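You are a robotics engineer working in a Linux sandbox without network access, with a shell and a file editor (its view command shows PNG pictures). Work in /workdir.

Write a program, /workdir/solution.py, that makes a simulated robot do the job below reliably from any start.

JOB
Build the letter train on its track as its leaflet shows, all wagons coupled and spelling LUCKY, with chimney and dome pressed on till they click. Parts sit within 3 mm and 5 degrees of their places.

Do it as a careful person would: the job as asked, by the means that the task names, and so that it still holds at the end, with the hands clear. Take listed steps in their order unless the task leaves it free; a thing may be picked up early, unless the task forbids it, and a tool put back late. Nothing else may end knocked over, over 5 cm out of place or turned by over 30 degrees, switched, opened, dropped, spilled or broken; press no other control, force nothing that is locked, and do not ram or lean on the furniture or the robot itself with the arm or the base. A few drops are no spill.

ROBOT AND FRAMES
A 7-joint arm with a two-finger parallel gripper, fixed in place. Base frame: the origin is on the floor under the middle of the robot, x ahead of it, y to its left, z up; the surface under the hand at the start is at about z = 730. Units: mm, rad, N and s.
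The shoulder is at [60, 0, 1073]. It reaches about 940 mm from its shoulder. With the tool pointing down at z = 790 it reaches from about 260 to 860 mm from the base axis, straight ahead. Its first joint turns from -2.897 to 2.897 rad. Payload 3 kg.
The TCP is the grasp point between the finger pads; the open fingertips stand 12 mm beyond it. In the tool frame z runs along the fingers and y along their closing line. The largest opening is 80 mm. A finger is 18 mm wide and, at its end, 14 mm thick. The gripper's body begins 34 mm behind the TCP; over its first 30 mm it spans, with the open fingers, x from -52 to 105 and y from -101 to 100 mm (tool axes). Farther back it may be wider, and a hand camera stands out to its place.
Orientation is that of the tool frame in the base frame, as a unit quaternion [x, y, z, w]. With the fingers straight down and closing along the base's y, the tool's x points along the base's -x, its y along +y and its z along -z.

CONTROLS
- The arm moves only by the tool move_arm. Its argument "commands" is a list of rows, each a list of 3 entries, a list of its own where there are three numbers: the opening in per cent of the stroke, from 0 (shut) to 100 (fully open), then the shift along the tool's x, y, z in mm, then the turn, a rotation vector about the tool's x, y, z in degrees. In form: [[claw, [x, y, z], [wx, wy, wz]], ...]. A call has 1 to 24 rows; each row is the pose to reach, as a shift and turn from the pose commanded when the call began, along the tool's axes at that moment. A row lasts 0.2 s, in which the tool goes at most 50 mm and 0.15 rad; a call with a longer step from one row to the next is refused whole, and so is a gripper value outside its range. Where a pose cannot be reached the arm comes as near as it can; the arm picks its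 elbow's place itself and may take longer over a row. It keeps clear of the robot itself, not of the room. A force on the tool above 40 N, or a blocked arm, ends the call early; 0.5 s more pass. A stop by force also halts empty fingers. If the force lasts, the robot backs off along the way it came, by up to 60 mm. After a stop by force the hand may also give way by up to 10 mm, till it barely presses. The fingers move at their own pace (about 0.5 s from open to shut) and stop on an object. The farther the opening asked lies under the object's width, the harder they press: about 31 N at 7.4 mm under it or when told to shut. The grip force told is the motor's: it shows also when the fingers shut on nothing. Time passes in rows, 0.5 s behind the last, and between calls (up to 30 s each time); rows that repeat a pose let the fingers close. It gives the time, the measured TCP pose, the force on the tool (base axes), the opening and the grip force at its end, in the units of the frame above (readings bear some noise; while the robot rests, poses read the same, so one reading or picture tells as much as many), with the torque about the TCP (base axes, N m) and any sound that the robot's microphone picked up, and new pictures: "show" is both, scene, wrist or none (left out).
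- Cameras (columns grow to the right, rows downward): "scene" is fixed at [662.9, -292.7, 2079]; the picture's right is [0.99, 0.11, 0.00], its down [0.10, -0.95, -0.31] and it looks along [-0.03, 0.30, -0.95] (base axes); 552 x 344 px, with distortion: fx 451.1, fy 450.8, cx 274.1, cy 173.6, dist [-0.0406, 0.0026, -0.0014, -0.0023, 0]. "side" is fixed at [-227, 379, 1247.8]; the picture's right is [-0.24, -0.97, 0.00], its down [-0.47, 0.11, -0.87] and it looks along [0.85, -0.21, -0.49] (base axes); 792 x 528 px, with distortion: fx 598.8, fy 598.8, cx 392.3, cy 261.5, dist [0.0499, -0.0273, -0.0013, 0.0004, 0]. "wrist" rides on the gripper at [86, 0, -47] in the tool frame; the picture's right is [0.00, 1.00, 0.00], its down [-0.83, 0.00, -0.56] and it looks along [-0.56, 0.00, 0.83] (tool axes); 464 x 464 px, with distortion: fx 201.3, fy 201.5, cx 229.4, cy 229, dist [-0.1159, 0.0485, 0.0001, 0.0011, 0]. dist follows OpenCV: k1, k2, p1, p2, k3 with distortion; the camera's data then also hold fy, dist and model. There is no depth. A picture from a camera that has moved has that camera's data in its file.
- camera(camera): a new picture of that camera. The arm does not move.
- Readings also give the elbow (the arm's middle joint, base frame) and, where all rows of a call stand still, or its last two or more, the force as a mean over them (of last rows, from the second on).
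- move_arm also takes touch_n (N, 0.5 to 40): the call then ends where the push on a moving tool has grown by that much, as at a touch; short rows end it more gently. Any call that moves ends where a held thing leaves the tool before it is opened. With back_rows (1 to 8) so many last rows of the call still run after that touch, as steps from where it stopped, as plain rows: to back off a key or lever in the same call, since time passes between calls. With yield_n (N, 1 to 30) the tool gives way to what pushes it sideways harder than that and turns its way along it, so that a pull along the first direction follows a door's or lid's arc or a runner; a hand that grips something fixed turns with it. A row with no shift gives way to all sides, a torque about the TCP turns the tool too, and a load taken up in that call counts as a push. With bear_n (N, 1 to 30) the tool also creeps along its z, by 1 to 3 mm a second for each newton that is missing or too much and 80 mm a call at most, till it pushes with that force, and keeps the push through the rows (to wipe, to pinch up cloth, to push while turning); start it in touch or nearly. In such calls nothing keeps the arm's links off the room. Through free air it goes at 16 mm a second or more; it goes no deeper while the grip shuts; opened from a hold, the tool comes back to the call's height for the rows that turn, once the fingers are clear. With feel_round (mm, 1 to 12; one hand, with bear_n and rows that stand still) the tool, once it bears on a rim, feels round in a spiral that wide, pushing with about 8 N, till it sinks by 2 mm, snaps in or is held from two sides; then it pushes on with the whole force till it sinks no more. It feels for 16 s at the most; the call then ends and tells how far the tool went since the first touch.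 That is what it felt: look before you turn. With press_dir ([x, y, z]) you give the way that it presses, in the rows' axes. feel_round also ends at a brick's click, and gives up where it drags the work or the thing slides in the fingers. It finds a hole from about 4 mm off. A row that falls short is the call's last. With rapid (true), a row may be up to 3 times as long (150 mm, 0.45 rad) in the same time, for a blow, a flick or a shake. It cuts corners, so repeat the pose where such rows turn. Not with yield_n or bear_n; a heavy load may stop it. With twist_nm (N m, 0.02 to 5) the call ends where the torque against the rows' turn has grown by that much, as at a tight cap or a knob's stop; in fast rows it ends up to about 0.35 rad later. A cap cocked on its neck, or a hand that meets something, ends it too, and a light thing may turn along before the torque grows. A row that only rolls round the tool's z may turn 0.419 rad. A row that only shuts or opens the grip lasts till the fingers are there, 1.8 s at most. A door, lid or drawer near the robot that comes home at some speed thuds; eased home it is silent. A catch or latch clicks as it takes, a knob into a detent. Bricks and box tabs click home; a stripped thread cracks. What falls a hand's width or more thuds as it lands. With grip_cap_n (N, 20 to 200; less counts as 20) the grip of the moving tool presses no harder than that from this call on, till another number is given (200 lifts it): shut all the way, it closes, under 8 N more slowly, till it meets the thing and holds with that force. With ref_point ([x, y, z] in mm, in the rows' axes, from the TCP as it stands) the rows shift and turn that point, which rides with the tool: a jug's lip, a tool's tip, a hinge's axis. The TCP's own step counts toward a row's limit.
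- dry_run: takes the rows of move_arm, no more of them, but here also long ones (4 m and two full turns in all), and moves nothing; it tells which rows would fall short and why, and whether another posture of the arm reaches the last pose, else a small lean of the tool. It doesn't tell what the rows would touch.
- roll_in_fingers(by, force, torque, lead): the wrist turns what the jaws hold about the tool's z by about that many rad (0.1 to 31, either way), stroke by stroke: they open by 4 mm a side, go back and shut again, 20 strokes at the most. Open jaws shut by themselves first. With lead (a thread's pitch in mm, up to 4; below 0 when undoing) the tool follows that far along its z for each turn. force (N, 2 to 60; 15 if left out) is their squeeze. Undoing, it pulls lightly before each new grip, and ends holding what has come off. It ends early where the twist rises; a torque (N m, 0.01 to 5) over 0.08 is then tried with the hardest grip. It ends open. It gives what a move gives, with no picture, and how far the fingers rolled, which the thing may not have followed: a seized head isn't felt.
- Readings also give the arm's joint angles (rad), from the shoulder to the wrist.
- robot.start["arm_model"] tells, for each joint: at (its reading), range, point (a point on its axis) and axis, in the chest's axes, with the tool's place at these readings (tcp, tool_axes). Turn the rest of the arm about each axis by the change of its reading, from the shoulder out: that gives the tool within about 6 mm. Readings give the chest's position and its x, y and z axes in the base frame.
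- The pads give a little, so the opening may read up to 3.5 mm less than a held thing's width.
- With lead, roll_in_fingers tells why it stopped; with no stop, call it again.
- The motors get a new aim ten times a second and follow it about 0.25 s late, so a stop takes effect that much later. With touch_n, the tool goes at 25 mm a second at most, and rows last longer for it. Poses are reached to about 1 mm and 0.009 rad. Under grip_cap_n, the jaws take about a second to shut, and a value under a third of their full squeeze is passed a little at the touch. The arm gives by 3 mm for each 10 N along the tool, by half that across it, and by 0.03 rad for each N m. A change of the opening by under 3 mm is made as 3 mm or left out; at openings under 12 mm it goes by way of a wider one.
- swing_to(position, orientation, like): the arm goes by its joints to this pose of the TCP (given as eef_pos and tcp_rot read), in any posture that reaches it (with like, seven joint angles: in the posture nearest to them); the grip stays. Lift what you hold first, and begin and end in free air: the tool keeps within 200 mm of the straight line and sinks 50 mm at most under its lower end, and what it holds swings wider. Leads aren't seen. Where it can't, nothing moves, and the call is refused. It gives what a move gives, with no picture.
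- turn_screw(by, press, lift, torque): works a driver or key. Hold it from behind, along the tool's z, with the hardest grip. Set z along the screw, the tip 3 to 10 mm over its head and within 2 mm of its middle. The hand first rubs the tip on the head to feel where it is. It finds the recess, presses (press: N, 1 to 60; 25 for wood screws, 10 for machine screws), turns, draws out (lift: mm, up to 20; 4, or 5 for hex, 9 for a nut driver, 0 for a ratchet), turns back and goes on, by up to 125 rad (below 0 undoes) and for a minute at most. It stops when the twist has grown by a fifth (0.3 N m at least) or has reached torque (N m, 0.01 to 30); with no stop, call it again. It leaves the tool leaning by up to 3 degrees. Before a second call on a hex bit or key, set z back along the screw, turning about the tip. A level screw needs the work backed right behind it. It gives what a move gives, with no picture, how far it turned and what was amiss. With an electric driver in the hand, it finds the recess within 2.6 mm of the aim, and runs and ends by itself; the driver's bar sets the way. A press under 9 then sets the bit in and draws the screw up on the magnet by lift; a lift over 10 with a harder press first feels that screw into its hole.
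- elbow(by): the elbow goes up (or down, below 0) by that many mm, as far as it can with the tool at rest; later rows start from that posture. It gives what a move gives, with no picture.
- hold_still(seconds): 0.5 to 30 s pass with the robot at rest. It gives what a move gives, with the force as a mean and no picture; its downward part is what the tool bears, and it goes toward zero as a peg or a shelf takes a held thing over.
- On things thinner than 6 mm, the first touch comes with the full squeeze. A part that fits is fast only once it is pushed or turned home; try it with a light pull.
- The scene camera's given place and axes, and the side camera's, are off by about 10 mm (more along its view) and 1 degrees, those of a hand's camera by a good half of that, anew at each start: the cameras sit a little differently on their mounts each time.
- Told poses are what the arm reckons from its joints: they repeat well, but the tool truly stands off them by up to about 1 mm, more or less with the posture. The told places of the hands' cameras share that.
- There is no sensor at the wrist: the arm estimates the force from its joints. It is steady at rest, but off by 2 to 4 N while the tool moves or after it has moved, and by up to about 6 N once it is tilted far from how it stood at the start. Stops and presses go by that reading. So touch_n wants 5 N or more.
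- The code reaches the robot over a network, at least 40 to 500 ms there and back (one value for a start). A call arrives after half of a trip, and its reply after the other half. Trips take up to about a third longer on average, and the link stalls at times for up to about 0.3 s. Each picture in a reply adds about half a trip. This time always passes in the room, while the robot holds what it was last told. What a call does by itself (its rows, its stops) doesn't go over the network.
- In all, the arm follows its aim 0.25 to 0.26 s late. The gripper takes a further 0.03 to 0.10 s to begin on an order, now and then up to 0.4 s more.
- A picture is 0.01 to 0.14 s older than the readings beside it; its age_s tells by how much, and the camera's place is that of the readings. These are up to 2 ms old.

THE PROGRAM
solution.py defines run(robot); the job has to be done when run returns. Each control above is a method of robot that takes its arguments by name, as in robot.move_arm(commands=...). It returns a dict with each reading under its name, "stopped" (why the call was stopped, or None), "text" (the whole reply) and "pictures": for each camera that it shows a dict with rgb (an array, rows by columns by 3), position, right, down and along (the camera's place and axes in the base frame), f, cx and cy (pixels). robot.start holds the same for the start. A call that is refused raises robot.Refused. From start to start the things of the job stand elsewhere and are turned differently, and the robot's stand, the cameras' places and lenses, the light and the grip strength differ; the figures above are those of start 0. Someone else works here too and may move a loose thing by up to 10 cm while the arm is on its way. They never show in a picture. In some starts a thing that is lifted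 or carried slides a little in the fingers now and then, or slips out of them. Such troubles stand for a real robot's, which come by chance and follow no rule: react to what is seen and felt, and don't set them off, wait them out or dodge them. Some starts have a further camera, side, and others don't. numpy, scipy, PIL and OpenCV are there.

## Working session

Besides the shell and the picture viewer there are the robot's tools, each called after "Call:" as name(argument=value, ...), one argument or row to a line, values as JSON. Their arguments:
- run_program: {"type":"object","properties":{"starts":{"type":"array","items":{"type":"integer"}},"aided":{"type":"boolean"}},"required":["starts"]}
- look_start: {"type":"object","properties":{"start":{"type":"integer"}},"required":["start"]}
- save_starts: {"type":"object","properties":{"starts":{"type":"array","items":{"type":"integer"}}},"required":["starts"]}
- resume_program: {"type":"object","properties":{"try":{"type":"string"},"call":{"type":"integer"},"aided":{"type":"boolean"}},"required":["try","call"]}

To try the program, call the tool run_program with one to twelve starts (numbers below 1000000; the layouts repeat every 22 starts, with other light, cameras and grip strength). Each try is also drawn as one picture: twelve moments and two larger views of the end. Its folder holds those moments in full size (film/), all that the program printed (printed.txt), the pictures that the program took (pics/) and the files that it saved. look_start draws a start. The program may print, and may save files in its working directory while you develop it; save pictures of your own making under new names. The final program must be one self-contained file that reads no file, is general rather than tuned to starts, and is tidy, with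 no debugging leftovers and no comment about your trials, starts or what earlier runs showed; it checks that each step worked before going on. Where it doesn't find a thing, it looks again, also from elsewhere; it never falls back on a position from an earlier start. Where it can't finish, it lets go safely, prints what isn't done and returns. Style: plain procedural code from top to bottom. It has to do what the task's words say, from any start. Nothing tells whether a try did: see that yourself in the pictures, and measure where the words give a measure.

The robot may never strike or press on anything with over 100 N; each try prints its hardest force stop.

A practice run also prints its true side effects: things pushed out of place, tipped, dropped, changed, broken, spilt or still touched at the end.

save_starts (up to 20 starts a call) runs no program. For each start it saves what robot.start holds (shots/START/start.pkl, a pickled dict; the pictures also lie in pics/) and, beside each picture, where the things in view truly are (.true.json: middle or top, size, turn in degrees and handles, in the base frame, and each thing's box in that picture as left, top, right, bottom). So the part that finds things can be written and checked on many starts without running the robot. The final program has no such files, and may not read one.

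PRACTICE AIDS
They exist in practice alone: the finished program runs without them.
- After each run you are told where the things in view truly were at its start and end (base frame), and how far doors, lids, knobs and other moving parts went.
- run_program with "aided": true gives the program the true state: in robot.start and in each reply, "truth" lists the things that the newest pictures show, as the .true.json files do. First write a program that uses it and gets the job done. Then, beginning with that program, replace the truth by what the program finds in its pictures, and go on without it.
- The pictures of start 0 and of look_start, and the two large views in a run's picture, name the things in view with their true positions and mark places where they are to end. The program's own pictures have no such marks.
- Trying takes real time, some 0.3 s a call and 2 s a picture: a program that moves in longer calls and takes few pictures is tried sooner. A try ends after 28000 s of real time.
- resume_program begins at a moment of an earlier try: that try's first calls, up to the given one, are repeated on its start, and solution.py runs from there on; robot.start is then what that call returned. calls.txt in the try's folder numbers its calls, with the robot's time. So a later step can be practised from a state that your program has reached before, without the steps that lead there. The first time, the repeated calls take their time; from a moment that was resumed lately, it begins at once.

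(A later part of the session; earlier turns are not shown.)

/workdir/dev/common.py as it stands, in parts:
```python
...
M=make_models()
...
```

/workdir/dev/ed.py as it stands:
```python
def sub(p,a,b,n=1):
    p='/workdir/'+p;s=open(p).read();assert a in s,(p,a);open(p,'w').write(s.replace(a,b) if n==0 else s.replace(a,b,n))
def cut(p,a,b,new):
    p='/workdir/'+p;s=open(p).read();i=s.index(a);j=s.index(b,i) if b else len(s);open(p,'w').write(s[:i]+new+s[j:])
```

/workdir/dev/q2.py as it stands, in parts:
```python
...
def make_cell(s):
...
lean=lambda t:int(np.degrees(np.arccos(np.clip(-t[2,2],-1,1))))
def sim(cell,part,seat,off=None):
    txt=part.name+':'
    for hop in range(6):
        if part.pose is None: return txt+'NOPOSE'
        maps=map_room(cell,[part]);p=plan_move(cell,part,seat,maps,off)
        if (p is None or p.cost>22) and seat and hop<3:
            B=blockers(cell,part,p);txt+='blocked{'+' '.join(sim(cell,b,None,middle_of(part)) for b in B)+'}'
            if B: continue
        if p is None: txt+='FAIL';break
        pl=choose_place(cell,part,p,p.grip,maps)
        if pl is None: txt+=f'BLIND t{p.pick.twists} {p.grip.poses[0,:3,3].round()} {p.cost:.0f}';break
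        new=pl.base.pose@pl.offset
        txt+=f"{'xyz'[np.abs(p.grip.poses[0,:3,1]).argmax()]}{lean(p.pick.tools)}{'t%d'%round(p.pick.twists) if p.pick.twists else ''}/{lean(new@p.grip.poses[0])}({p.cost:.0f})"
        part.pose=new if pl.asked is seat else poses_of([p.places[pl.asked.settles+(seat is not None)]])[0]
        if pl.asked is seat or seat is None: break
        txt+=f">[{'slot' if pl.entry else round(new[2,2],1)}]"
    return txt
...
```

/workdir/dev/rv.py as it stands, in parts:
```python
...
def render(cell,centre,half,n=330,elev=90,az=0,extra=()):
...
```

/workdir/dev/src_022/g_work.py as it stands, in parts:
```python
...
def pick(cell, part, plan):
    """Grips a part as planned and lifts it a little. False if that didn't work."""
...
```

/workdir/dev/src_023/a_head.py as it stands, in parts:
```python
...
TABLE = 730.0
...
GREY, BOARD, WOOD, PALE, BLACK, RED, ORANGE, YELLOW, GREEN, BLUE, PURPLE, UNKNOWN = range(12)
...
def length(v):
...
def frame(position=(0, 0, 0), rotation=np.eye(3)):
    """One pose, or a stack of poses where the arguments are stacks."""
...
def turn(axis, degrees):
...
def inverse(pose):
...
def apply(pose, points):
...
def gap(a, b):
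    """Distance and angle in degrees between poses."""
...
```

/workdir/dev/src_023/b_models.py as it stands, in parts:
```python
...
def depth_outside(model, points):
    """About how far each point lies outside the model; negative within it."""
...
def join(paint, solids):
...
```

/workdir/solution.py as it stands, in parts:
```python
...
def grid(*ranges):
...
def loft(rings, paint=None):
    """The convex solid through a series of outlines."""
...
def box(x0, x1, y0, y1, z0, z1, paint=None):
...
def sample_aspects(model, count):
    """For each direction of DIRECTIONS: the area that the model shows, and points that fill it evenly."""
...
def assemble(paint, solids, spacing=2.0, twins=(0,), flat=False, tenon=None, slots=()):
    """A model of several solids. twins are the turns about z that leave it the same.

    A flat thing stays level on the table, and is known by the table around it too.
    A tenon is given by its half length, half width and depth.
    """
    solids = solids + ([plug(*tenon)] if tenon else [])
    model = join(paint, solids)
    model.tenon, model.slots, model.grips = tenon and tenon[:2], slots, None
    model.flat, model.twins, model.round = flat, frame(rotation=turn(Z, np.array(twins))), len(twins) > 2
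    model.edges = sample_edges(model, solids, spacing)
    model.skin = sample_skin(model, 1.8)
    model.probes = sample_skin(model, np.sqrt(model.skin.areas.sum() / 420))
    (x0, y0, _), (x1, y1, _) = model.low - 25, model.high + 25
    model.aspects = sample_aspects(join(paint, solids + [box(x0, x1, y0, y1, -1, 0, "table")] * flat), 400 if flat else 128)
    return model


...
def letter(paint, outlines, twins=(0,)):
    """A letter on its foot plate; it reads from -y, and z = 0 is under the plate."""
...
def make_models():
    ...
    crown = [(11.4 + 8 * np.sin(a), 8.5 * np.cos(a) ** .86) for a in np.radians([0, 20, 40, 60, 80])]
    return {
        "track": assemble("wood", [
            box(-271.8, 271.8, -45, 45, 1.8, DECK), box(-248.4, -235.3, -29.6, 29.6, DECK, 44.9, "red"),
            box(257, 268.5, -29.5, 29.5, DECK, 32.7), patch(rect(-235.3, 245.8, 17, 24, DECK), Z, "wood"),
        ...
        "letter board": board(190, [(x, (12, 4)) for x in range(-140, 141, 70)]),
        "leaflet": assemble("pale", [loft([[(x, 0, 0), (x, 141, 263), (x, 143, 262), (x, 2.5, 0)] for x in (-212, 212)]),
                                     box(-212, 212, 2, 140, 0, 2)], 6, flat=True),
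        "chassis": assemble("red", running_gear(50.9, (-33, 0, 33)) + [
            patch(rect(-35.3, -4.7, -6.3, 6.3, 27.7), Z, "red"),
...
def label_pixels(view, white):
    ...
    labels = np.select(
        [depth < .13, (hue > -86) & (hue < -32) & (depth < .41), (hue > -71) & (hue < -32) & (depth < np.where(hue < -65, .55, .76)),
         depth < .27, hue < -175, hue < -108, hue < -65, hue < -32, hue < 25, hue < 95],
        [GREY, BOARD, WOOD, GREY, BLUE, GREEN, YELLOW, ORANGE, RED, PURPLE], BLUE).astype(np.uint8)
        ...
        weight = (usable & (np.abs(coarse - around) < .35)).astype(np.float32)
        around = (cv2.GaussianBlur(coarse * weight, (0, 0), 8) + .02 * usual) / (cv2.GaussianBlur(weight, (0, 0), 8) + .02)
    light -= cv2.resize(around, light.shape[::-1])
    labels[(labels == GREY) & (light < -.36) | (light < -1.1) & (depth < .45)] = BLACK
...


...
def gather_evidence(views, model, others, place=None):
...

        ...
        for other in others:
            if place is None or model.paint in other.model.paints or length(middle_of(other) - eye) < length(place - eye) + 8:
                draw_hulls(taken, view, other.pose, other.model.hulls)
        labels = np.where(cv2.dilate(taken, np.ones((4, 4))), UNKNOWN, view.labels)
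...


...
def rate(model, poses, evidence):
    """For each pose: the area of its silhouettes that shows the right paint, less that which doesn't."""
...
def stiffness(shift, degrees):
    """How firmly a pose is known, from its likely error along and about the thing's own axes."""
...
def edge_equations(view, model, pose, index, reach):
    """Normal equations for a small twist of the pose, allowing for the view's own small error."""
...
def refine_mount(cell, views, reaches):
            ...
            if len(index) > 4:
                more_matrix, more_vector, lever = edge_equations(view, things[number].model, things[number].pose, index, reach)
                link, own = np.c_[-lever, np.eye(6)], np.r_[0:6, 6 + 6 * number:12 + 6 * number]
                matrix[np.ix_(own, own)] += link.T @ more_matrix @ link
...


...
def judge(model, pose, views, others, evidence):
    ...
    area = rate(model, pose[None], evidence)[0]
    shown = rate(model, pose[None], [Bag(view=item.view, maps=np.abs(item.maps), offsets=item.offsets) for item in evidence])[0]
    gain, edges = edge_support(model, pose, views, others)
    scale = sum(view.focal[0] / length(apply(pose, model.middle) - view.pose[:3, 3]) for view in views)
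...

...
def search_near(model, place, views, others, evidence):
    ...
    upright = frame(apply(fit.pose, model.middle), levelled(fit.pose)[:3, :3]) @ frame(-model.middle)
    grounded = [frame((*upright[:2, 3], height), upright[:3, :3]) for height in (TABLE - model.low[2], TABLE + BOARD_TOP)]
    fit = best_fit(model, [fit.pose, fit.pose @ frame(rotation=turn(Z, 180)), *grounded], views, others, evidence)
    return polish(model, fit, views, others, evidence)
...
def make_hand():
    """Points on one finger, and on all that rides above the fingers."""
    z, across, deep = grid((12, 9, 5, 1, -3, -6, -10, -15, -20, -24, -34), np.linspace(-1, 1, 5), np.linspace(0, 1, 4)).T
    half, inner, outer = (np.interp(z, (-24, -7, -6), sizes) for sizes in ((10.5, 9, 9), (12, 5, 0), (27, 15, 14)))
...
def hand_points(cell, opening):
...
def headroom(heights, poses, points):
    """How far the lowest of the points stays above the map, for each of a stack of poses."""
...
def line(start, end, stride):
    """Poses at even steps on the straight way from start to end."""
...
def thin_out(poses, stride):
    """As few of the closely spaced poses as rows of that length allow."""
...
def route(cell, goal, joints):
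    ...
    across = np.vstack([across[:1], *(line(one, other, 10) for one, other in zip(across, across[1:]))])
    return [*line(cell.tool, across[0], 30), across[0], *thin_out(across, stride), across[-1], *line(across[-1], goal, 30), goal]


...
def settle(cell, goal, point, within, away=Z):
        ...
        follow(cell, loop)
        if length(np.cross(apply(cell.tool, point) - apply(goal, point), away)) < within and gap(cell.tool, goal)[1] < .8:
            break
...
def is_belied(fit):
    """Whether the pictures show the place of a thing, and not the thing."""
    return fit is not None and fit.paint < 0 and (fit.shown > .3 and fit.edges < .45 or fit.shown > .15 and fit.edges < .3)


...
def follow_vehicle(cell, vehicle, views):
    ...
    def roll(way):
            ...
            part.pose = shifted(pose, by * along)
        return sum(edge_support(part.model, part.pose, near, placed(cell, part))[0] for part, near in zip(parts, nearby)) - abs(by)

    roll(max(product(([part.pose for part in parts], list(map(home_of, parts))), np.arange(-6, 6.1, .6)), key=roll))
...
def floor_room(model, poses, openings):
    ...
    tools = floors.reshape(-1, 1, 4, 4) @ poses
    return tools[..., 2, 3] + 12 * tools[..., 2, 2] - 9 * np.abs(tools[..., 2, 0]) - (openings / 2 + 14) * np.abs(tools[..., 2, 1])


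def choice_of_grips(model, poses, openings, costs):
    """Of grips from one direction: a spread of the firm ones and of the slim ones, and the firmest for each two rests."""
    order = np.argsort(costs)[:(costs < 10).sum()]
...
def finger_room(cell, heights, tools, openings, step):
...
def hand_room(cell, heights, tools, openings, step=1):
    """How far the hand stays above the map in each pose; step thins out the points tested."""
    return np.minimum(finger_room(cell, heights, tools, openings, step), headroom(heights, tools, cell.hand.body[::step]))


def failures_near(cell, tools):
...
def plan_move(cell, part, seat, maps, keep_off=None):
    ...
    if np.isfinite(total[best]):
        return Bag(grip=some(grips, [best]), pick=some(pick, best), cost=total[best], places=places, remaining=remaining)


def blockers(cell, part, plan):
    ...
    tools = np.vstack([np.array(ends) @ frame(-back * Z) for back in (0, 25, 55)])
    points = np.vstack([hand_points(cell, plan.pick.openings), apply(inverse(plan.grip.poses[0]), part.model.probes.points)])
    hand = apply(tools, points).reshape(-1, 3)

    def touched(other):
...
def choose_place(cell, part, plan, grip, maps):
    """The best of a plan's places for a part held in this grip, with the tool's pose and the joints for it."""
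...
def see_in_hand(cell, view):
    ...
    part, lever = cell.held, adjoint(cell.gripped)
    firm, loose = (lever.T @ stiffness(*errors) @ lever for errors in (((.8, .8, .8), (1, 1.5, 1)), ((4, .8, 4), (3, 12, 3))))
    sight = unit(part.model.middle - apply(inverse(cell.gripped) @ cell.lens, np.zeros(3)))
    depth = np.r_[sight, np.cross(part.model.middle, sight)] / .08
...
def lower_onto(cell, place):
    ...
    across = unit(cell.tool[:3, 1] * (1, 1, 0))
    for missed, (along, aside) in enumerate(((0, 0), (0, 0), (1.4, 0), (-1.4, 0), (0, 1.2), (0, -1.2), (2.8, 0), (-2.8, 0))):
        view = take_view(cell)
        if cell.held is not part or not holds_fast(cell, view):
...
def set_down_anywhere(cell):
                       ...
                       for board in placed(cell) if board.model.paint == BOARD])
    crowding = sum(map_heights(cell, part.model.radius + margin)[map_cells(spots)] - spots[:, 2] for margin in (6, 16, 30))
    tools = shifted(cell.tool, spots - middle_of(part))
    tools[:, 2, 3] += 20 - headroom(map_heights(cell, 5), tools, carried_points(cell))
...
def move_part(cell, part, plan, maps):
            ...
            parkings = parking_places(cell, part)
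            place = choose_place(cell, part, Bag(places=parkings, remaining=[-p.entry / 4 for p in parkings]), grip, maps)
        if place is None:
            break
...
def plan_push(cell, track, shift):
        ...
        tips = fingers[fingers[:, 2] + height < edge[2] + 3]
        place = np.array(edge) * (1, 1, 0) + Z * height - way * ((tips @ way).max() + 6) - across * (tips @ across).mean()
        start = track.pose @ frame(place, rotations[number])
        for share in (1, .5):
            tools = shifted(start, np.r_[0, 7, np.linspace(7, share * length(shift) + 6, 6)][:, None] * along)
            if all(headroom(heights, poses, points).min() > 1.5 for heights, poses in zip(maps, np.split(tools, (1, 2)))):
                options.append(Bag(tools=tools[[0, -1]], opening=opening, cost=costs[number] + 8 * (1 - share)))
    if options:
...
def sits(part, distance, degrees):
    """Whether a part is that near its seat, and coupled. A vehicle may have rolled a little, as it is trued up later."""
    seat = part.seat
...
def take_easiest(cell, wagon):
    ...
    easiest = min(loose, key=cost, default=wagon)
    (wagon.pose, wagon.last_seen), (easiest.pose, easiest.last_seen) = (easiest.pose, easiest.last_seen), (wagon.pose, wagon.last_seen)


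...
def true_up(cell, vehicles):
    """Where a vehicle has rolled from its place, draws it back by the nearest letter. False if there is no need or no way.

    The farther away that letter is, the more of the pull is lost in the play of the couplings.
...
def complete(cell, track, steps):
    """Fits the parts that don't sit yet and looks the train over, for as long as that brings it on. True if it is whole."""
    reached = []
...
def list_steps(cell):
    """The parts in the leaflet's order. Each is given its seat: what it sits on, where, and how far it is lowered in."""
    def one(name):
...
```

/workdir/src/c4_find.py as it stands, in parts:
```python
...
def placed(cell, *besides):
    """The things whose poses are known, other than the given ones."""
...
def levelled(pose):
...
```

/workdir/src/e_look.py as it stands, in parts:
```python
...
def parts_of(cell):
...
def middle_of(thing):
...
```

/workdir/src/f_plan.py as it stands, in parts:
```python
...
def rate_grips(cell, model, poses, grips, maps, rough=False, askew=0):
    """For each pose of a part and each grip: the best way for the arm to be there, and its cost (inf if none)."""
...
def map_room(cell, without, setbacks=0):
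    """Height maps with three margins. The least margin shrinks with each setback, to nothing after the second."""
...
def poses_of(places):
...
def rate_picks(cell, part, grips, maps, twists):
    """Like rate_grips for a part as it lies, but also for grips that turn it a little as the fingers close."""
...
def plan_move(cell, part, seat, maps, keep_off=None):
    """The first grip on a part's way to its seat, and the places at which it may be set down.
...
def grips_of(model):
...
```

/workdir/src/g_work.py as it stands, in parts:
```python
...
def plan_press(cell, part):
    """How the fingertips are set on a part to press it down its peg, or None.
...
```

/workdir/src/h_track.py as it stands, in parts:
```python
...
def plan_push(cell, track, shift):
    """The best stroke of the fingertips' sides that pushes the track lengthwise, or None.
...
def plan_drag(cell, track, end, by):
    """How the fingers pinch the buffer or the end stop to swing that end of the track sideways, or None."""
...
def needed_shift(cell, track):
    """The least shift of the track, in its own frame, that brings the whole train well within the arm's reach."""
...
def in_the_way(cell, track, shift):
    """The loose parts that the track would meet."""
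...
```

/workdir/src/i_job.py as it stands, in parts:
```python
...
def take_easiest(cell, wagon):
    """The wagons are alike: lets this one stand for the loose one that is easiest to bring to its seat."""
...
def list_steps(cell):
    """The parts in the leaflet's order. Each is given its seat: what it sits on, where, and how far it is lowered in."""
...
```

```bash
cd /workdir/dev; cat > q19.py <<'E'
from q2 import *
def spread():
    for s in range(22):
        c=make_cell(s);sh=c.arm.shoulder
        r=[length((middle_of(p)-sh)[:2]) for p in parts_of(c) if p.pose is not None]
        tr=c.things[0];e=length((apply(tr.pose,[(-240,0,0),(260,0,0)])-sh)[:,:2])
        lb=c.things[2].pose;f=lambda t:np.r_[(inverse(lb)@t.pose)[:2,3],np.degrees(np.arctan2(*(inverse(lb)@t.pose)[[1,0],0]))].round()
        print(s,sh.round(),'parts',round(min(r)),round(max(r)),'ends',e.round(),'lb',lb[:2,3].round(),round(np.degrees(np.arctan2(lb[1,0],lb[0,0]))),'track',f(tr),'eb',f(c.things[1]),'leaf',f(c.things[3]))
spread()
E
python q19.py
```

```text
0 [  60.   -0. 1073.] parts 368 885 ends [623. 800.] lb [686. -10.] -42 track [-202.  199.   -2.] eb [-444.   43.   -3.] leaf [-204.  318.    6.]
1 [  60.   -0. 1073.] parts 486 859 ends [751. 817.] lb [693. 148.] -45 track [-261.  185.    1.] eb [-430.   10.   -0.] leaf [-167.  282.    6.]
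2 [  60.    0. 1073.] parts 377 808 ends [702. 790.] lb [661.  78.] -45 track [-221.  208.   -2.] eb [-527.   26.   -3.] leaf [-305.  311.    3.]
3 [  60.   -0. 1073.] parts 424 898 ends [677. 865.] lb [485. 496.] 0 track [-149.  181.    0.] eb [-430.   -7.    4.] leaf [-295.  288.   11.]
4 [  60.   -0. 1073.] parts 493 894 ends [709. 855.] lb [486. 546.] 0 track [-229.  169.    2.] eb [-428.   -4.   -4.] leaf [-138.  306.    6.]
5 [  60.   -0. 1073.] parts 443 875 ends [738. 866.] lb [485. 545.] 0 track [-223.  190.   -1.] eb [-464.  -11.    6.] leaf [-204.  281.   -3.]
6 [  60.    0. 1073.] parts 466 824 ends [792. 808.] lb [657. 184.] -45 track [-293.  208.    1.] eb [-434.    4.    5.] leaf [-186.  314.   -2.]
7 [  60.   -0. 1073.] parts 465 845 ends [724. 836.] lb [435. 545.] 0 track [-210.  175.    0.] eb [-431.  -13.    1.] leaf [-310.  297.    0.]
8 [  60.    0. 1073.] parts 464 827 ends [969. 732.] lb [465. 513.] 1 track [ -35.  229. -177.] eb [-448.   25.   -5.] leaf [-110.  326.    1.]
9 [  60.    0. 1073.] parts 399 888 ends [626. 816.] lb [728. -28.] -45 track [-231.  174.    0.] eb [-430.   -0.   -0.] leaf [-268.  280.    1.]
10 [  60.    0. 1073.] parts 379 811 ends [650. 780.] lb [657.  43.] -45 track [-197.  189.   -2.] eb [-452.  -11.    1.] leaf [-237.  281.   -1.]
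11 [  60.    0. 1073.] parts 489 896 ends [766. 894.] lb [764. 148.] -45 track [-224.  171.    3.] eb [-440.    3.    0.] leaf [-238.  285.   -2.]
12 [  60.    0. 1073.] parts 314 781 ends [649. 745.] lb [623.  79.] -45 track [-247.  190.    2.] eb [-430.   -0.    0.] leaf [-193.  301.   -6.]
13 [  60.    0. 1073.] parts 491 893 ends [730. 892.] lb [763.  79.] -45 track [-212.  184.    2.] eb [-433.    4.    3.] leaf [-230.  301.   -2.]
14 [  60.    0. 1073.] parts 390 859 ends [693. 781.] lb [663. 115.] -45 track [-242.  176.    2.] eb [-423.  -10.    7.] leaf [-307.  292.    8.]
15 [  60.    0. 1073.] parts 398 872 ends [647. 728.] lb [622.  78.] -45 track [-213.  174.   -3.] eb [-457.  -30.   -0.] leaf [-237.  307.    9.]
16 [  60.   -0. 1073.] parts 512 859 ends [834. 859.] lb [693. 220.] -45 track [-298.  205.    3.] eb [-430.   -0.    0.] leaf [-144.  290.    1.]
17 [  60.   -0. 1073.] parts 490 882 ends [890. 743.] lb [435. 545.] 0 track [-124.  197.  180.] eb [-437.    9.   -0.] leaf [-159.  293.    3.]
18 [  60.    0. 1073.] parts 492 886 ends [747. 813.] lb [693. 149.] -45 track [-238.  179.   -1.] eb [-430.   -0.    0.] leaf [-146.  281.   -7.]
19 [  60.    0. 1073.] parts 330 757 ends [616. 673.] lb [562.  84.] -46 track [-225.  169.    0.] eb [-439.  -24.   -6.] leaf [-297.  263.    0.]
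20 [  60.    0. 1073.] parts 393 773 ends [647. 759.] lb [623.  77.] -45 track [-182.  184.   -1.] eb [-442.   -9.    3.] leaf [-256.  292.   -5.]
21 [  60.   -0. 1073.] parts 477 828 ends [740. 750.] lb [658. 113.] -45 track [-294.  197.   -4.] eb [-437.    5.   -2.] leaf [-248.  303.    2.]
```

```bash
cd /workdir/dev; cat > q20.py <<'E'
from q2 import *
C=[make_cell(s) for s in range(22)]
def clash(cell,t):
    pts=apply(t.pose,t.model.probes.points)
    for o in placed(cell,t):
        if length(middle_of(o)-middle_of(t))<o.model.radius+t.model.radius+5:
            d=depth_outside(o.model,apply(inverse(o.pose),pts)).min()
            if d<(-1.5 if o.model.paint==BOARD else 4): return True
    return False
def synth(seed):
    R=np.random.default_rng(seed)
    while True:
        a,b,c=R.integers(22,size=3);cell=make_cell(a)
        lb=levelled(C[b].things[2].pose)@frame((*R.uniform(-20,20,2),0))
        ch=lb@inverse(levelled(cell.things[2].pose))
        for t in placed(cell): t.pose=ch@t.pose
        cell.bench=ch@cell.bench
        r=[length((middle_of(p)-cell.arm.shoulder)[:2]) for p in parts_of(cell) if p.pose is not None]
        e=length((apply(cell.things[0].pose,[(-240,0,0),(260,0,0)])-cell.arm.shoulder)[:,:2])
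        if max(r)<900 and min(r)>300 and e.max()<970: break
    for p in parts_of(cell):
        if p.pose is None: continue
        low=apply(p.pose,p.model.corners)[:,2].min()
        flat=any(abs(p.pose[2,:3]@tw[:3,:3]@rs[2,:3])>.995 for rs in grips_of(p.model) and p.model.rests for tw in p.model.twins)
        if not flat or TABLE+3<low<TABLE+14: continue
        keep=p.pose
        for _ in range(6):
            m=middle_of(p);p.pose=frame(m+(*R.uniform(-12,12,2),0))@frame(rotation=turn(Z,R.uniform(0,360)))@frame(-m)@keep
            on=[depth_outside(bd.model,apply(inverse(bd.pose),[[*middle_of(p)[:2],TABLE+8]]))[0]<-8 for bd in cell.things[1:3]]
            if not clash(cell,p) and any(on)==(low>TABLE+10) and length((middle_of(p)-cell.arm.shoulder)[:2])<900: break
            p.pose=keep
    return cell,(a,b)
if __name__=='__main__':
  for seed in range(int(sys.argv[1]),int(sys.argv[2])):
    cell,ab=synth(seed);t0=time.time();o=[]
    track=cell.things[0];home=track.pose;sh=needed_shift(cell,track)
    if sh.any():
        o.append(f'shift{sh[:2]}')
        for p in in_the_way(cell,track,sh): o.append('aside '+sim(cell,p,None))
        if abs(sh[0])>=12 and plan_push(cell,track,sh*X) is None: o.append('NOPUSH')
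        track.pose=track.pose@frame(sh*X)
        if abs(sh[1])>=7 and any(plan_drag(cell,track,e,sh[1]) is None for e in (0,1)): o.append('NODRAG')
        track.pose=track.pose@frame(sh*Y)
    for part in list_steps(cell):
        seat=part.seat
        if part.name=='wagon': take_easiest(cell,part)
        txt=sim(cell,part,seat)
        if 'FAIL' in txt or 'BLIND' in txt or txt.count('>')>2: o.append(txt)
        part.pose=seat.base.pose@seat.offset;part.seated=True
    if gap(home,track.pose)[0]>45 and plan_push(cell,track,-sh*X) is None: o.append('NOBACK')
    print(seed,*ab,round(time.time()-t0),'s',' '.join(o),flush=True)
E
export OMP_NUM_THREADS=1 OPENBLAS_NUM_THREADS=1; (timeout 560 python q20.py 0 40 > /tmp/s0.txt 2>&1 &) ; timeout 560 python q20.py 40 80 > /tmp/s1.txt 2>&1; cat /tmp/s0.txt /tmp/s1.txt | cut -c1-220
```

```text
0 18 14 25 s dome:blocked{}FAIL
1 5 9 26 s 
2 6 7 35 s 
3 17 1 29 s shift[160.   0.]
4 15 20 15 s 
5 17 21 18 s 
6 7 9 20 s 
7 19 1 19 s C:blocked{}FAIL
8 21 14 34 s 
9 9 19 25 s 
10 17 21 19 s 
11 2 2 35 s 
12 13 5 49 s shift[-70.   0.] aside Y:x13/44(9)
13 19 19 23 s 
14 3 18 21 s shift[-130.    0.]
15 20 15 33 s 
16 11 12 29 s 
17 16 18 18 s 
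18 19 8 28 s 
19 12 9 37 s 
40 12 16 61 s 
41 14 20 23 s 
42 1 17 23 s 
43 11 14 34 s 
44 14 2 15 s 
45 20 12 35 s 
46 11 19 33 s 
47 2 16 34 s shift[  0. -35.] NODRAG
48 2 8 35 s 
49 13 19 31 s 
50 17 17 25 s shift[210.   0.]
51 8 20 19 s shift[70.  0.]
52 12 7 36 s 
53 16 0 18 s 
54 6 4 24 s 
55 21 18 31 s 
56 8 15 20 s shift[130.   0.]
57 1 15 22 s 
```

```bash
cd /workdir/dev; cat > q21.py <<'E'
from q20 import *
from rv import render
ims=[]
for a in sys.argv[1:]:
    seed,name=a.split(':');cell,ab=synth(int(seed))
    track=cell.things[0];sh=needed_shift(cell,track);track.pose=track.pose@frame(sh)
    for part in list_steps(cell):
        if part.name=='wagon': take_easiest(cell,part)
        if part.name==name: break
        part.pose=part.seat.base.pose@part.seat.offset;part.seated=True
    print(a,ab,middle_of(part).round(),length((middle_of(part)-cell.arm.shoulder)[:2]).round(),'up',part.pose[2,:3].round(2))
    for sb in (0,1,2):
        maps=map_room(cell,[part],sb);p=plan_move(cell,part,part.seat,maps);print('  setback',sb,None if p is None else (round(p.cost,1),lean(p.pick.tools)))
    ims.append(render(cell,middle_of(part),130))
    ims.append(render(cell,middle_of(part),60,elev=30,az=90))
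cv2.imwrite('/tmp/v.png',np.hstack(ims))
E
python q21.py 0:dome 7:C
```

```text
0:dome (np.int64(18), np.int64(14)) [454. 469. 738.] 613.0 up [ 0.94 -0.35  0.07]
  setback 0 None
  setback 1 (np.float64(19.4), 18)
  setback 2 (np.float64(19.2), 18)
7:C (np.int64(19), np.int64(1)) [952.  99. 738.] 897.0 up [-0.   -1.   -0.04]
  setback 0 None
  setback 1 None
  setback 2 None
```

View /tmp/v.png

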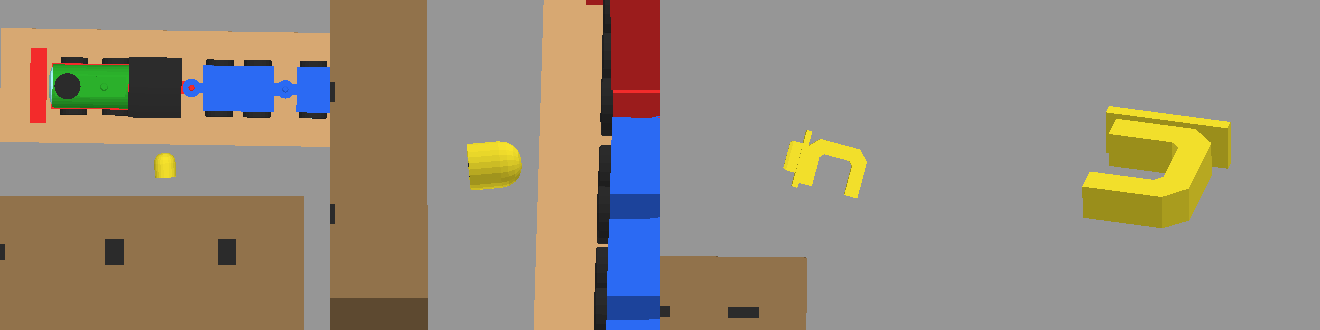

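```bash
cd /workdir/dev; cat > q22.py <<'E'
from q2 import *
cell=make_cell(1);cell.things=[]
maps=map_room(cell,[],2)
radii=(820,840,860,875,890,900,915,930)
print(radii)
for name in sys.argv[1:]:
    m=M[name];g=grips_of(m)
    for rest in m.rests:
        row=[]
        for r in radii:
            ok=0
            for yaw in range(0,360,30):
                pose=frame(Z*TABLE,turn(Z,yaw+7))@rest;pose[:2,3]+=cell.arm.shoulder[:2]+(r,0)-apply(pose,m.middle)[:2]
                part=Bag(model=m,pose=pose)
                c=rate_picks(cell,part,g,maps,(0,)).costs.min()
                if not np.isfinite(c) and not m.round: c=rate_picks(cell,part,g,maps,(-8,8,-16,16,-24,24)).costs.min()
                ok+=np.isfinite(c)
            row.append(int(ok))
        print(name,rest[2,:3].round(1),row,flush=True)
E
export OMP_NUM_THREADS=1 OPENBLAS_NUM_THREADS=1; (timeout 570 python q22.py C U roof dome > /tmp/s0.txt 2>&1 &) ; timeout 570 python q22.py wagon L Y K > /tmp/s1.txt 2>&1; sleep 5; cat /tmp/s0.txt /tmp/s1.txt
```

```text
(820, 840, 860, 875, 890, 900, 915, 930)
C [ 0.  1. -0.] [12, 12, 12, 12, 10, 4, 0, 0]
C [-0. -1. -0.] [12, 12, 12, 12, 11, 4, 0, 0]
C [ 1.   0.  -0.1] [12, 12, 12, 12, 12, 11, 5, 0]
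C [-1.   0.  -0.1] [12, 12, 12, 12, 12, 11, 2, 0]
U [-0. -1. -0.] [12, 12, 12, 12, 11, 7, 0, 0]
U [ 1.   0.  -0.1] [12, 12, 12, 12, 12, 11, 4, 0]
roof [0. 0. 1.] [12, 12, 12, 12, 12, 4, 0, 0]
(820, 840, 860, 875, 890, 900, 915, 930)
wagon [0. 0. 1.] [12, 12, 12, 12, 12, 9, 1, 0]
wagon [ 0.  1. -0.] [12, 12, 12, 12, 12, 11, 4, 0]
wagon [-0. -1. -0.] [12, 12, 12, 12, 12, 11, 4, 0]
L [ 0.  1. -0.] [12, 12, 12, 12, 10, 6, 0, 0]
L [-0. -1. -0.] [12, 12, 12, 12, 11, 5, 0, 0]
L [ 1.   0.  -0.1] [12, 12, 12, 12, 10, 7, 1, 0]
Y [-0. -1. -0.] [12, 12, 12, 12, 12, 10, 1, 0]
Y [-1.  0. -0.] [12, 12, 12, 12, 12, 10, 4, 1]
K [ 0.  1. -0.] [12, 12, 12, 12, 12, 7, 2, 0]
K [-0. -1. -0.] [12, 12, 12, 12, 12, 7, 2, 0]
K [ 1.   0.  -0.1] [12, 12, 12, 12, 12, 12, 5, 0]
K [-1.   0.  -0.1] [12, 12, 12, 12, 12, 9, 4, 1]
```

```bash
cd /workdir/dev; python - <<'E'
from ed import *
sub('dev/q2.py',"        if p is None: txt+='FAIL';break","""        for sb in (1,2):
            if p is None: maps=map_room(cell,[part],sb);p=plan_move(cell,part,seat,maps,off);txt+=f'sb{sb}'
        if p is None: txt+=f'FAIL r{length((middle_of(part)-cell.arm.shoulder)[:2]):.0f} up{part.pose[2,:3].round(1)}';break""")
cut('dev/q20.py',"        if abs(sh[0])>=12 and plan_push","    for part in list_steps","""        if abs(sh[0])>=12 and plan_push(cell,track,sh*X) is None: o.append('NOPUSH')
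        else: track.pose=track.pose@frame(sh*X)
        if abs(sh[1])>=7 and any(plan_drag(cell,track,e,sh[1]) is None for e in (0,1)): o.append('NODRAG'+str([plan_drag(cell,track,e,sh[1]) is None for e in (0,1)]))
        else: track.pose=track.pose@frame(sh*Y)
""")
sub('dev/q20.py',"        part.pose=seat.base.pose@seat.offset;part.seated=True\n","""        part.pose=seat.base.pose@seat.offset
        if part.model.round and plan_press(cell,part) is None: o.append(part.name+' NOPRESS')
        part.seated=True
""")
E
export OMP_NUM_THREADS=1 OPENBLAS_NUM_THREADS=1; (nohup sh -c "python q20.py 47 48; python q20.py 100 190" > /tmp/s0.txt 2>&1 &) ; nohup python q20.py 200 290 > /tmp/s1.txt 2>&1; sleep 60; echo done
```

```text
Still running in the background as job /tmp/bash_jobs.1000/6c2f2a4a2776 (pid 14362).
```

```bash
cd /workdir/dev; cp ../solution.py /tmp/before.py; python - <<'E'
from ed import *
S=lambda f,a,b: sub('src/'+f+'.py',a,b)
S('b_models','''    model.aspects = sample_aspects(join(paint, solids + [box(x0, x1, y0, y1, -1, 0, "table")] * flat), 400 if flat else 128)
''','''    surround = [box(x0, x1, y0, y1, -1, 0, "table")] if flat else []
    model.aspects = sample_aspects(join(paint, solids + surround), 400 if flat else 128)
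''')
S('b_models','''assemble("pale", [loft([[(x, 0, 0), (x, 141, 263), (x, 143, 262), (x, 2.5, 0)] for x in (-212, 212)]),
                                     box(''','''assemble("pale", [
            loft([[(x, 0, 0), (x, 141, 263), (x, 143, 262), (x, 2.5, 0)] for x in (-212, 212)]),
            box(''')
S('c2_colour','''(depth < .41), (hue > -71)''','''(depth < .41),
         (hue > -71)''')
S('c2_colour','''        around = (cv2.GaussianBlur(coarse * weight, (0, 0), 8) + .02 * usual) / (cv2.GaussianBlur(weight, (0, 0), 8) + .02)
''','''        total, share = (cv2.GaussianBlur(image, (0, 0), 8) for image in (coarse * weight, weight))
        around = (total + .02 * usual) / (share + .02)
''')
S('c2_colour','''            if place is None or model.paint in other.model.paints or length(middle_of(other) - eye) < length(place - eye) + 8:
''','''            behind = place is not None and length(middle_of(other) - eye) >= length(place - eye) + 8
            if not behind or model.paint in other.model.paints:
''')
S('c4_find','''                more_matrix, more_vector, lever = edge_equations(view, things[number].model, things[number].pose, index, reach)
''','''                thing = things[number]
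                more_matrix, more_vector, lever = edge_equations(view, thing.model, thing.pose, index, reach)
''')
S('c4_find','''    shown = rate(model, pose[None], [Bag(view=item.view, maps=np.abs(item.maps), offsets=item.offsets) for item in evidence])[0]
''','''    unsigned = [Bag(view=item.view, maps=np.abs(item.maps), offsets=item.offsets) for item in evidence]
    shown = rate(model, pose[None], unsigned)[0]
''')
S('c4_find','''upright[:3, :3]) for height in (TABLE - model.low[2]''','''upright[:3, :3])
                for height in (TABLE - model.low[2]''')
S('d_arm','''    z, across, deep = grid((12, 9, 5, 1, -3, -6, -10, -15, -20, -24, -34), np.linspace''','''    levels = 12, 9, 5, 1, -3, -6, -10, -15, -20, -24, -34
    z, across, deep = grid(levels, np.linspace''')
S('d_arm','''*thin_out(across, stride), across[-1], *line(across[-1]''','''*thin_out(across, stride),
            across[-1], *line(across[-1]''')
S('d_arm','''        if length(np.cross(apply(cell.tool, point) - apply(goal, point), away)) < within and gap''','''        miss = np.cross(apply(cell.tool, point) - apply(goal, point), away)
        if length(miss) < within and gap''')
S('e_look','''fit.paint < 0 and (fit.shown > .3 and''','''fit.paint < 0 and (
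        fit.shown > .3 and''')
S('e_look','''placed(cell, part))[0] for part, near in zip''','''placed(cell, part))[0]
                   for part, near in zip''')
S('f_plan','''    return tools[..., 2, 3] + 12 * tools[..., 2, 2] - 9 * np.abs(tools[..., 2, 0]) - (openings / 2 + 14) * np.abs(tools[..., 2, 1])
''','''    x, y, z, height = np.moveaxis(tools[..., 2, :], -1, 0)
    return height + 12 * z - 9 * np.abs(x) - (openings / 2 + 14) * np.abs(y)
''')
S('f_plan','Of grips from one direction: a spread of the firm ones and of the slim ones, and the firmest for each two rests.','Of grips from one direction: a spread of the firm and of the slim ones, and the firmest for each two rests.')
S('f_plan','''    return np.minimum(finger_room(cell, heights, tools, openings, step), headroom(heights, tools, cell.hand.body[::step]))
''','''    return np.minimum(finger_room(cell, heights, tools, openings, step),
                      headroom(heights, tools, cell.hand.body[::step]))
''')
S('f_plan','''cost=total[best], places=places''','''cost=total[best],
                   places=places''')
S('f_plan','''    points = np.vstack([hand_points(cell, plan.pick.openings), apply(inverse(plan.grip.poses[0]), part.model.probes.points)])
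    hand = apply(tools, points).reshape(-1, 3)
''','''    load = apply(inverse(plan.grip.poses[0]), part.model.probes.points)
    hand = apply(tools, np.vstack([hand_points(cell, plan.pick.openings), load])).reshape(-1, 3)
''')
S('g_work','''    firm, loose = (lever.T @ stiffness(*errors) @ lever for errors in (((.8, .8, .8), (1, 1.5, 1)), ((4, .8, 4), (3, 12, 3))))
''','''    firm, loose = lever.T @ stiffness(.8, (1, 1.5, 1)) @ lever, lever.T @ stiffness((4, .8, 4), (3, 12, 3)) @ lever
''')
S('g_work','''    for missed, (along, aside) in enumerate(((0, 0), (0, 0), (1.4, 0), (-1.4, 0), (0, 1.2), (0, -1.2), (2.8, 0), (-2.8, 0))):
''','''    offsets = (0, 0), (0, 0), (1.4, 0), (-1.4, 0), (0, 1.2), (0, -1.2), (2.8, 0), (-2.8, 0)
    for missed, (along, aside) in enumerate(offsets):
''')
S('g_work','''- spots[:, 2] for margin in''','''- spots[:, 2]
                   for margin in''')
S('g_work','''            place = choose_place(cell, part, Bag(places=parkings, remaining=[-p.entry / 4 for p in parkings]), grip, maps)
''','''            detour = Bag(places=parkings, remaining=[-parking.entry / 4 for parking in parkings])
            place = choose_place(cell, part, detour, grip, maps)
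''')
S('h_track','''        place = np.array(edge) * (1, 1, 0) + Z * height - way * ((tips @ way).max() + 6) - across * (tips @ across).mean()
''','''        place = (*edge[:2], height) - way * ((tips @ way).max() + 6) - across * (tips @ across).mean()
''')
S('h_track','''            if all(headroom(heights, poses, points).min() > 1.5 for heights, poses in zip(maps, np.split(tools, (1, 2)))):
''','''            stages = zip(maps, np.split(tools, (1, 2)))
            if all(headroom(heights, poses, points).min() > 1.5 for heights, poses in stages):
''')
S('i_job','A vehicle may have rolled a little, as it is trued up later.','A vehicle may have rolled a little: it is trued up later.')
S('i_job','''    (wagon.pose, wagon.last_seen), (easiest.pose, easiest.last_seen) = (easiest.pose, easiest.last_seen), (wagon.pose, wagon.last_seen)
''','''    wagon.pose, easiest.pose = easiest.pose, wagon.pose
    wagon.last_seen, easiest.last_seen = easiest.last_seen, wagon.last_seen
''')
S('i_job','''    """Where a vehicle has rolled from its place, draws it back by the nearest letter. False if there is no need or no way.
''','''    """Draws a vehicle that has rolled off its place back by the nearest letter. False if there is no need or no way.
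''')
S('i_job','''    """Fits the parts that don't sit yet and looks the train over, for as long as that brings it on. True if it is whole."""''','''    """Fits the parts that don't sit yet and looks the train over, as long as that brings it on. True if it is whole."""''')
S('i_job',"Each is given its seat: what it sits on, where, and how far it is lowered in.","Each gets its seat: what it sits on, where, and how far it is lowered in.")
E
awk 'length>120 {print FILENAME":"FNR": "$0}' ../src/*.py | cut -c1-175; cat /tmp/s0.txt /tmp/s1.txt | wc -l; grep -h "FAIL\|BLIND\|NO\|Error" /tmp/s0.txt /tmp/s1.txt | cut -c1-250
```

```text
90
47 2 16 94 s shift[  0. -35.] NODRAG[False, True] wagon:blocked{}y0/0(62)>[1.0]blocked{}y0/0(62)>[1.0]blocked{}y0/0(62)>[1.0]y0/0(62)>[1.0]y0/0(62)>[1.0]y0/0(62)>[1.0] wagon:blocked{}y0/0(62)>[1.0]blocked{}y0/0(62)>[1.0]blocked{}y0/0(62)>[1.0]y0/0(62
114 3 16 58 s wagon:blocked{}y28/14(64)>[1.0]blocked{}y0/0(63)>[1.0]blocked{}y0/0(62)>[1.0]y0/0(62)>[1.0]y0/0(62)>[1.0]y0/0(62)>[1.0] wagon:blocked{}y2/29(63)>[1.0]blocked{}y0/0(62)>[1.0]blocked{}y0/0(62)>[1.0]y0/0(62)>[1.0]y0/0(62)>[1.0]y0/0(62)>[1.
```

```bash
cd /workdir/dev; cat /tmp/s0.txt /tmp/s1.txt | wc -l; grep -h "FAIL\|BLIND\|NO\|Error\|(6[0-9])" /tmp/s0.txt /tmp/s1.txt | cut -c1-200; awk 'length>120 {print FILENAME":"FNR}' ../src/*.py; pgrep -fa q20
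```

```text
181
47 2 16 94 s shift[  0. -35.] NODRAG[False, True] wagon:blocked{}y0/0(62)>[1.0]blocked{}y0/0(62)>[1.0]blocked{}y0/0(62)>[1.0]y0/0(62)>[1.0]y0/0(62)>[1.0]y0/0(62)>[1.0] wagon:blocked{}y0/0(62)>[1.0]blo
114 3 16 58 s wagon:blocked{}y28/14(64)>[1.0]blocked{}y0/0(63)>[1.0]blocked{}y0/0(62)>[1.0]y0/0(62)>[1.0]y0/0(62)>[1.0]y0/0(62)>[1.0] wagon:blocked{}y2/29(63)>[1.0]blocked{}y0/0(62)>[1.0]blocked{}y0/0
145 11 13 35 s shift[-90.   0.] wagon:blocked{}sb1sb2FAIL r891 up[ 0.5 -0.   0.9]
178 12 16 125 s chassis:blocked{}y29/14(64)>[1.0]blocked{}y0/0(62)>[1.0]blocked{}y0/0(62)>[1.0]y0/0(62)>[1.0]y0/0(62)>[1.0]y0/0(62)>[1.0] wagon:blocked{}y0/0(62)>[1.0]blocked{}y0/0(62)>[1.0]blocked{}y
209 12 16 98 s wagon:blocked{}y0/0(62)>[1.0]blocked{}y0/0(62)>[1.0]blocked{}y0/0(62)>[1.0]y0/0(62)>[1.0]y0/0(62)>[1.0]y0/0(62)>[1.0] wagon:blocked{}y8/29(63)>[1.0]blocked{}y0/0(62)>[1.0]blocked{}y0/0(
272 2 9 19 s C:blocked{}sb1sb2FAIL r890 up[ 0.  1. -0.]
288 4 16 32 s wagon:blocked{}y1/29(63)>[1.0]blocked{}y0/0(62)>[1.0]blocked{}y0/0(62)>[1.0]y0/0(62)>[1.0]y0/0(62)>[1.0]y0/0(62)>[1.0]
```

```bash
cd /workdir/dev; cat > q23.py <<'E'
from q20 import *
from rv import render
ims=[]
for a in sys.argv[1:]:
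    cell,ab=synth(int(a));track=cell.things[0];sh=needed_shift(cell,track)
    print(a,'shift',sh,'track in lb',D(cell.things[2].pose,track.pose))
    out=[]
    for part in list_steps(cell):
        maps=map_room(cell,parts_of(cell) if 0 else [p for p in parts_of(cell) if not p.seated])
        c=rate_grips(cell,part.model,poses_of([part.seat]),grips_of(part.model),maps).costs[0]+part.model.grips.costs
        part.pose=part.seat.base.pose@part.seat.offset;part.seated=True
        out.append(f'{part.name} r{length((middle_of(part)-cell.arm.shoulder)[:2]):.0f} c{c.min():.0f}')
    print('  ',' | '.join(out))
    cell,ab=synth(int(a));ims.append(render(cell,apply(cell.bench,(0,-100,0)),560,460))
cv2.imwrite('/tmp/v.png',np.hstack(ims[:3]))
E
python q23.py 114 178 209 288 47
```

```text
114 shift [0. 0. 0.] track in lb [-149.27  181.27    0.69] [0.1 0.  0.3]
   chassis r792 c3 | wagon r794 c4 | wagon r803 c4 | wagon r818 cinf | wagon r840 cinf | wagon r868 cinf | boiler r793 c2 | cab r791 c2 | roof r791 c2 | chimney r795 c2 | dome r792 c3 | L r794 c4 | U r803 c2 | C r818 c3 | K r840 c5 | Y r868 c5
178 shift [0. 0. 0.] track in lb [-246.8   189.78    0.72] [ 0.  -0.   2.4]
   chassis r809 cinf | wagon r802 cinf | wagon r803 cinf | wagon r810 cinf | wagon r825 cinf | wagon r846 cinf | boiler r814 c2 | cab r806 c3 | roof r806 c3 | chimney r817 c2 | dome r812 c5 | L r801 c4 | U r803 c2 | C r811 c3 | K r825 c4 | Y r846 c5
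209 shift [0. 0. 0.] track in lb [-246.8   189.78    0.72] [ 0.  -0.   2.4]
   chassis r804 c10 | wagon r800 c6 | wagon r804 cinf | wagon r814 cinf | wagon r831 cinf | wagon r854 cinf | boiler r808 c2 | cab r802 c3 | roof r802 c3 | chimney r810 c2 | dome r806 c5 | L r800 c4 | U r804 c2 | C r814 c3 | K r831 c4 | Y r855 c5
288 shift [0. 0. 0.] track in lb [-229.15  169.12    0.74] [ 0.  -0.   1.7]
   chassis r788 c3 | wagon r785 c3 | wagon r790 c3 | wagon r802 c4 | wagon r820 c7 | wagon r845 cinf | boiler r791 c2 | cab r786 c2 | roof r786 c2 | chimney r793 c2 | dome r789 c3 | L r785 c3 | U r790 c2 | C r802 c3 | K r821 c4 | Y r845 c5
47 shift [  0. -35.   0.] track in lb [-221.14  208.37    0.23] [-0.  -0.1 -2.5]
   chassis r810 c9 | wagon r799 c5 | wagon r798 c4 | wagon r804 cinf | wagon r816 cinf | wagon r835 cinf | boiler r815 c2 | cab r806 c3 | roof r806 c3 | chimney r819 c2 | dome r813 c5 | L r799 c4 | U r798 c2 | C r804 c3 | K r816 c4 | Y r835 c4
```

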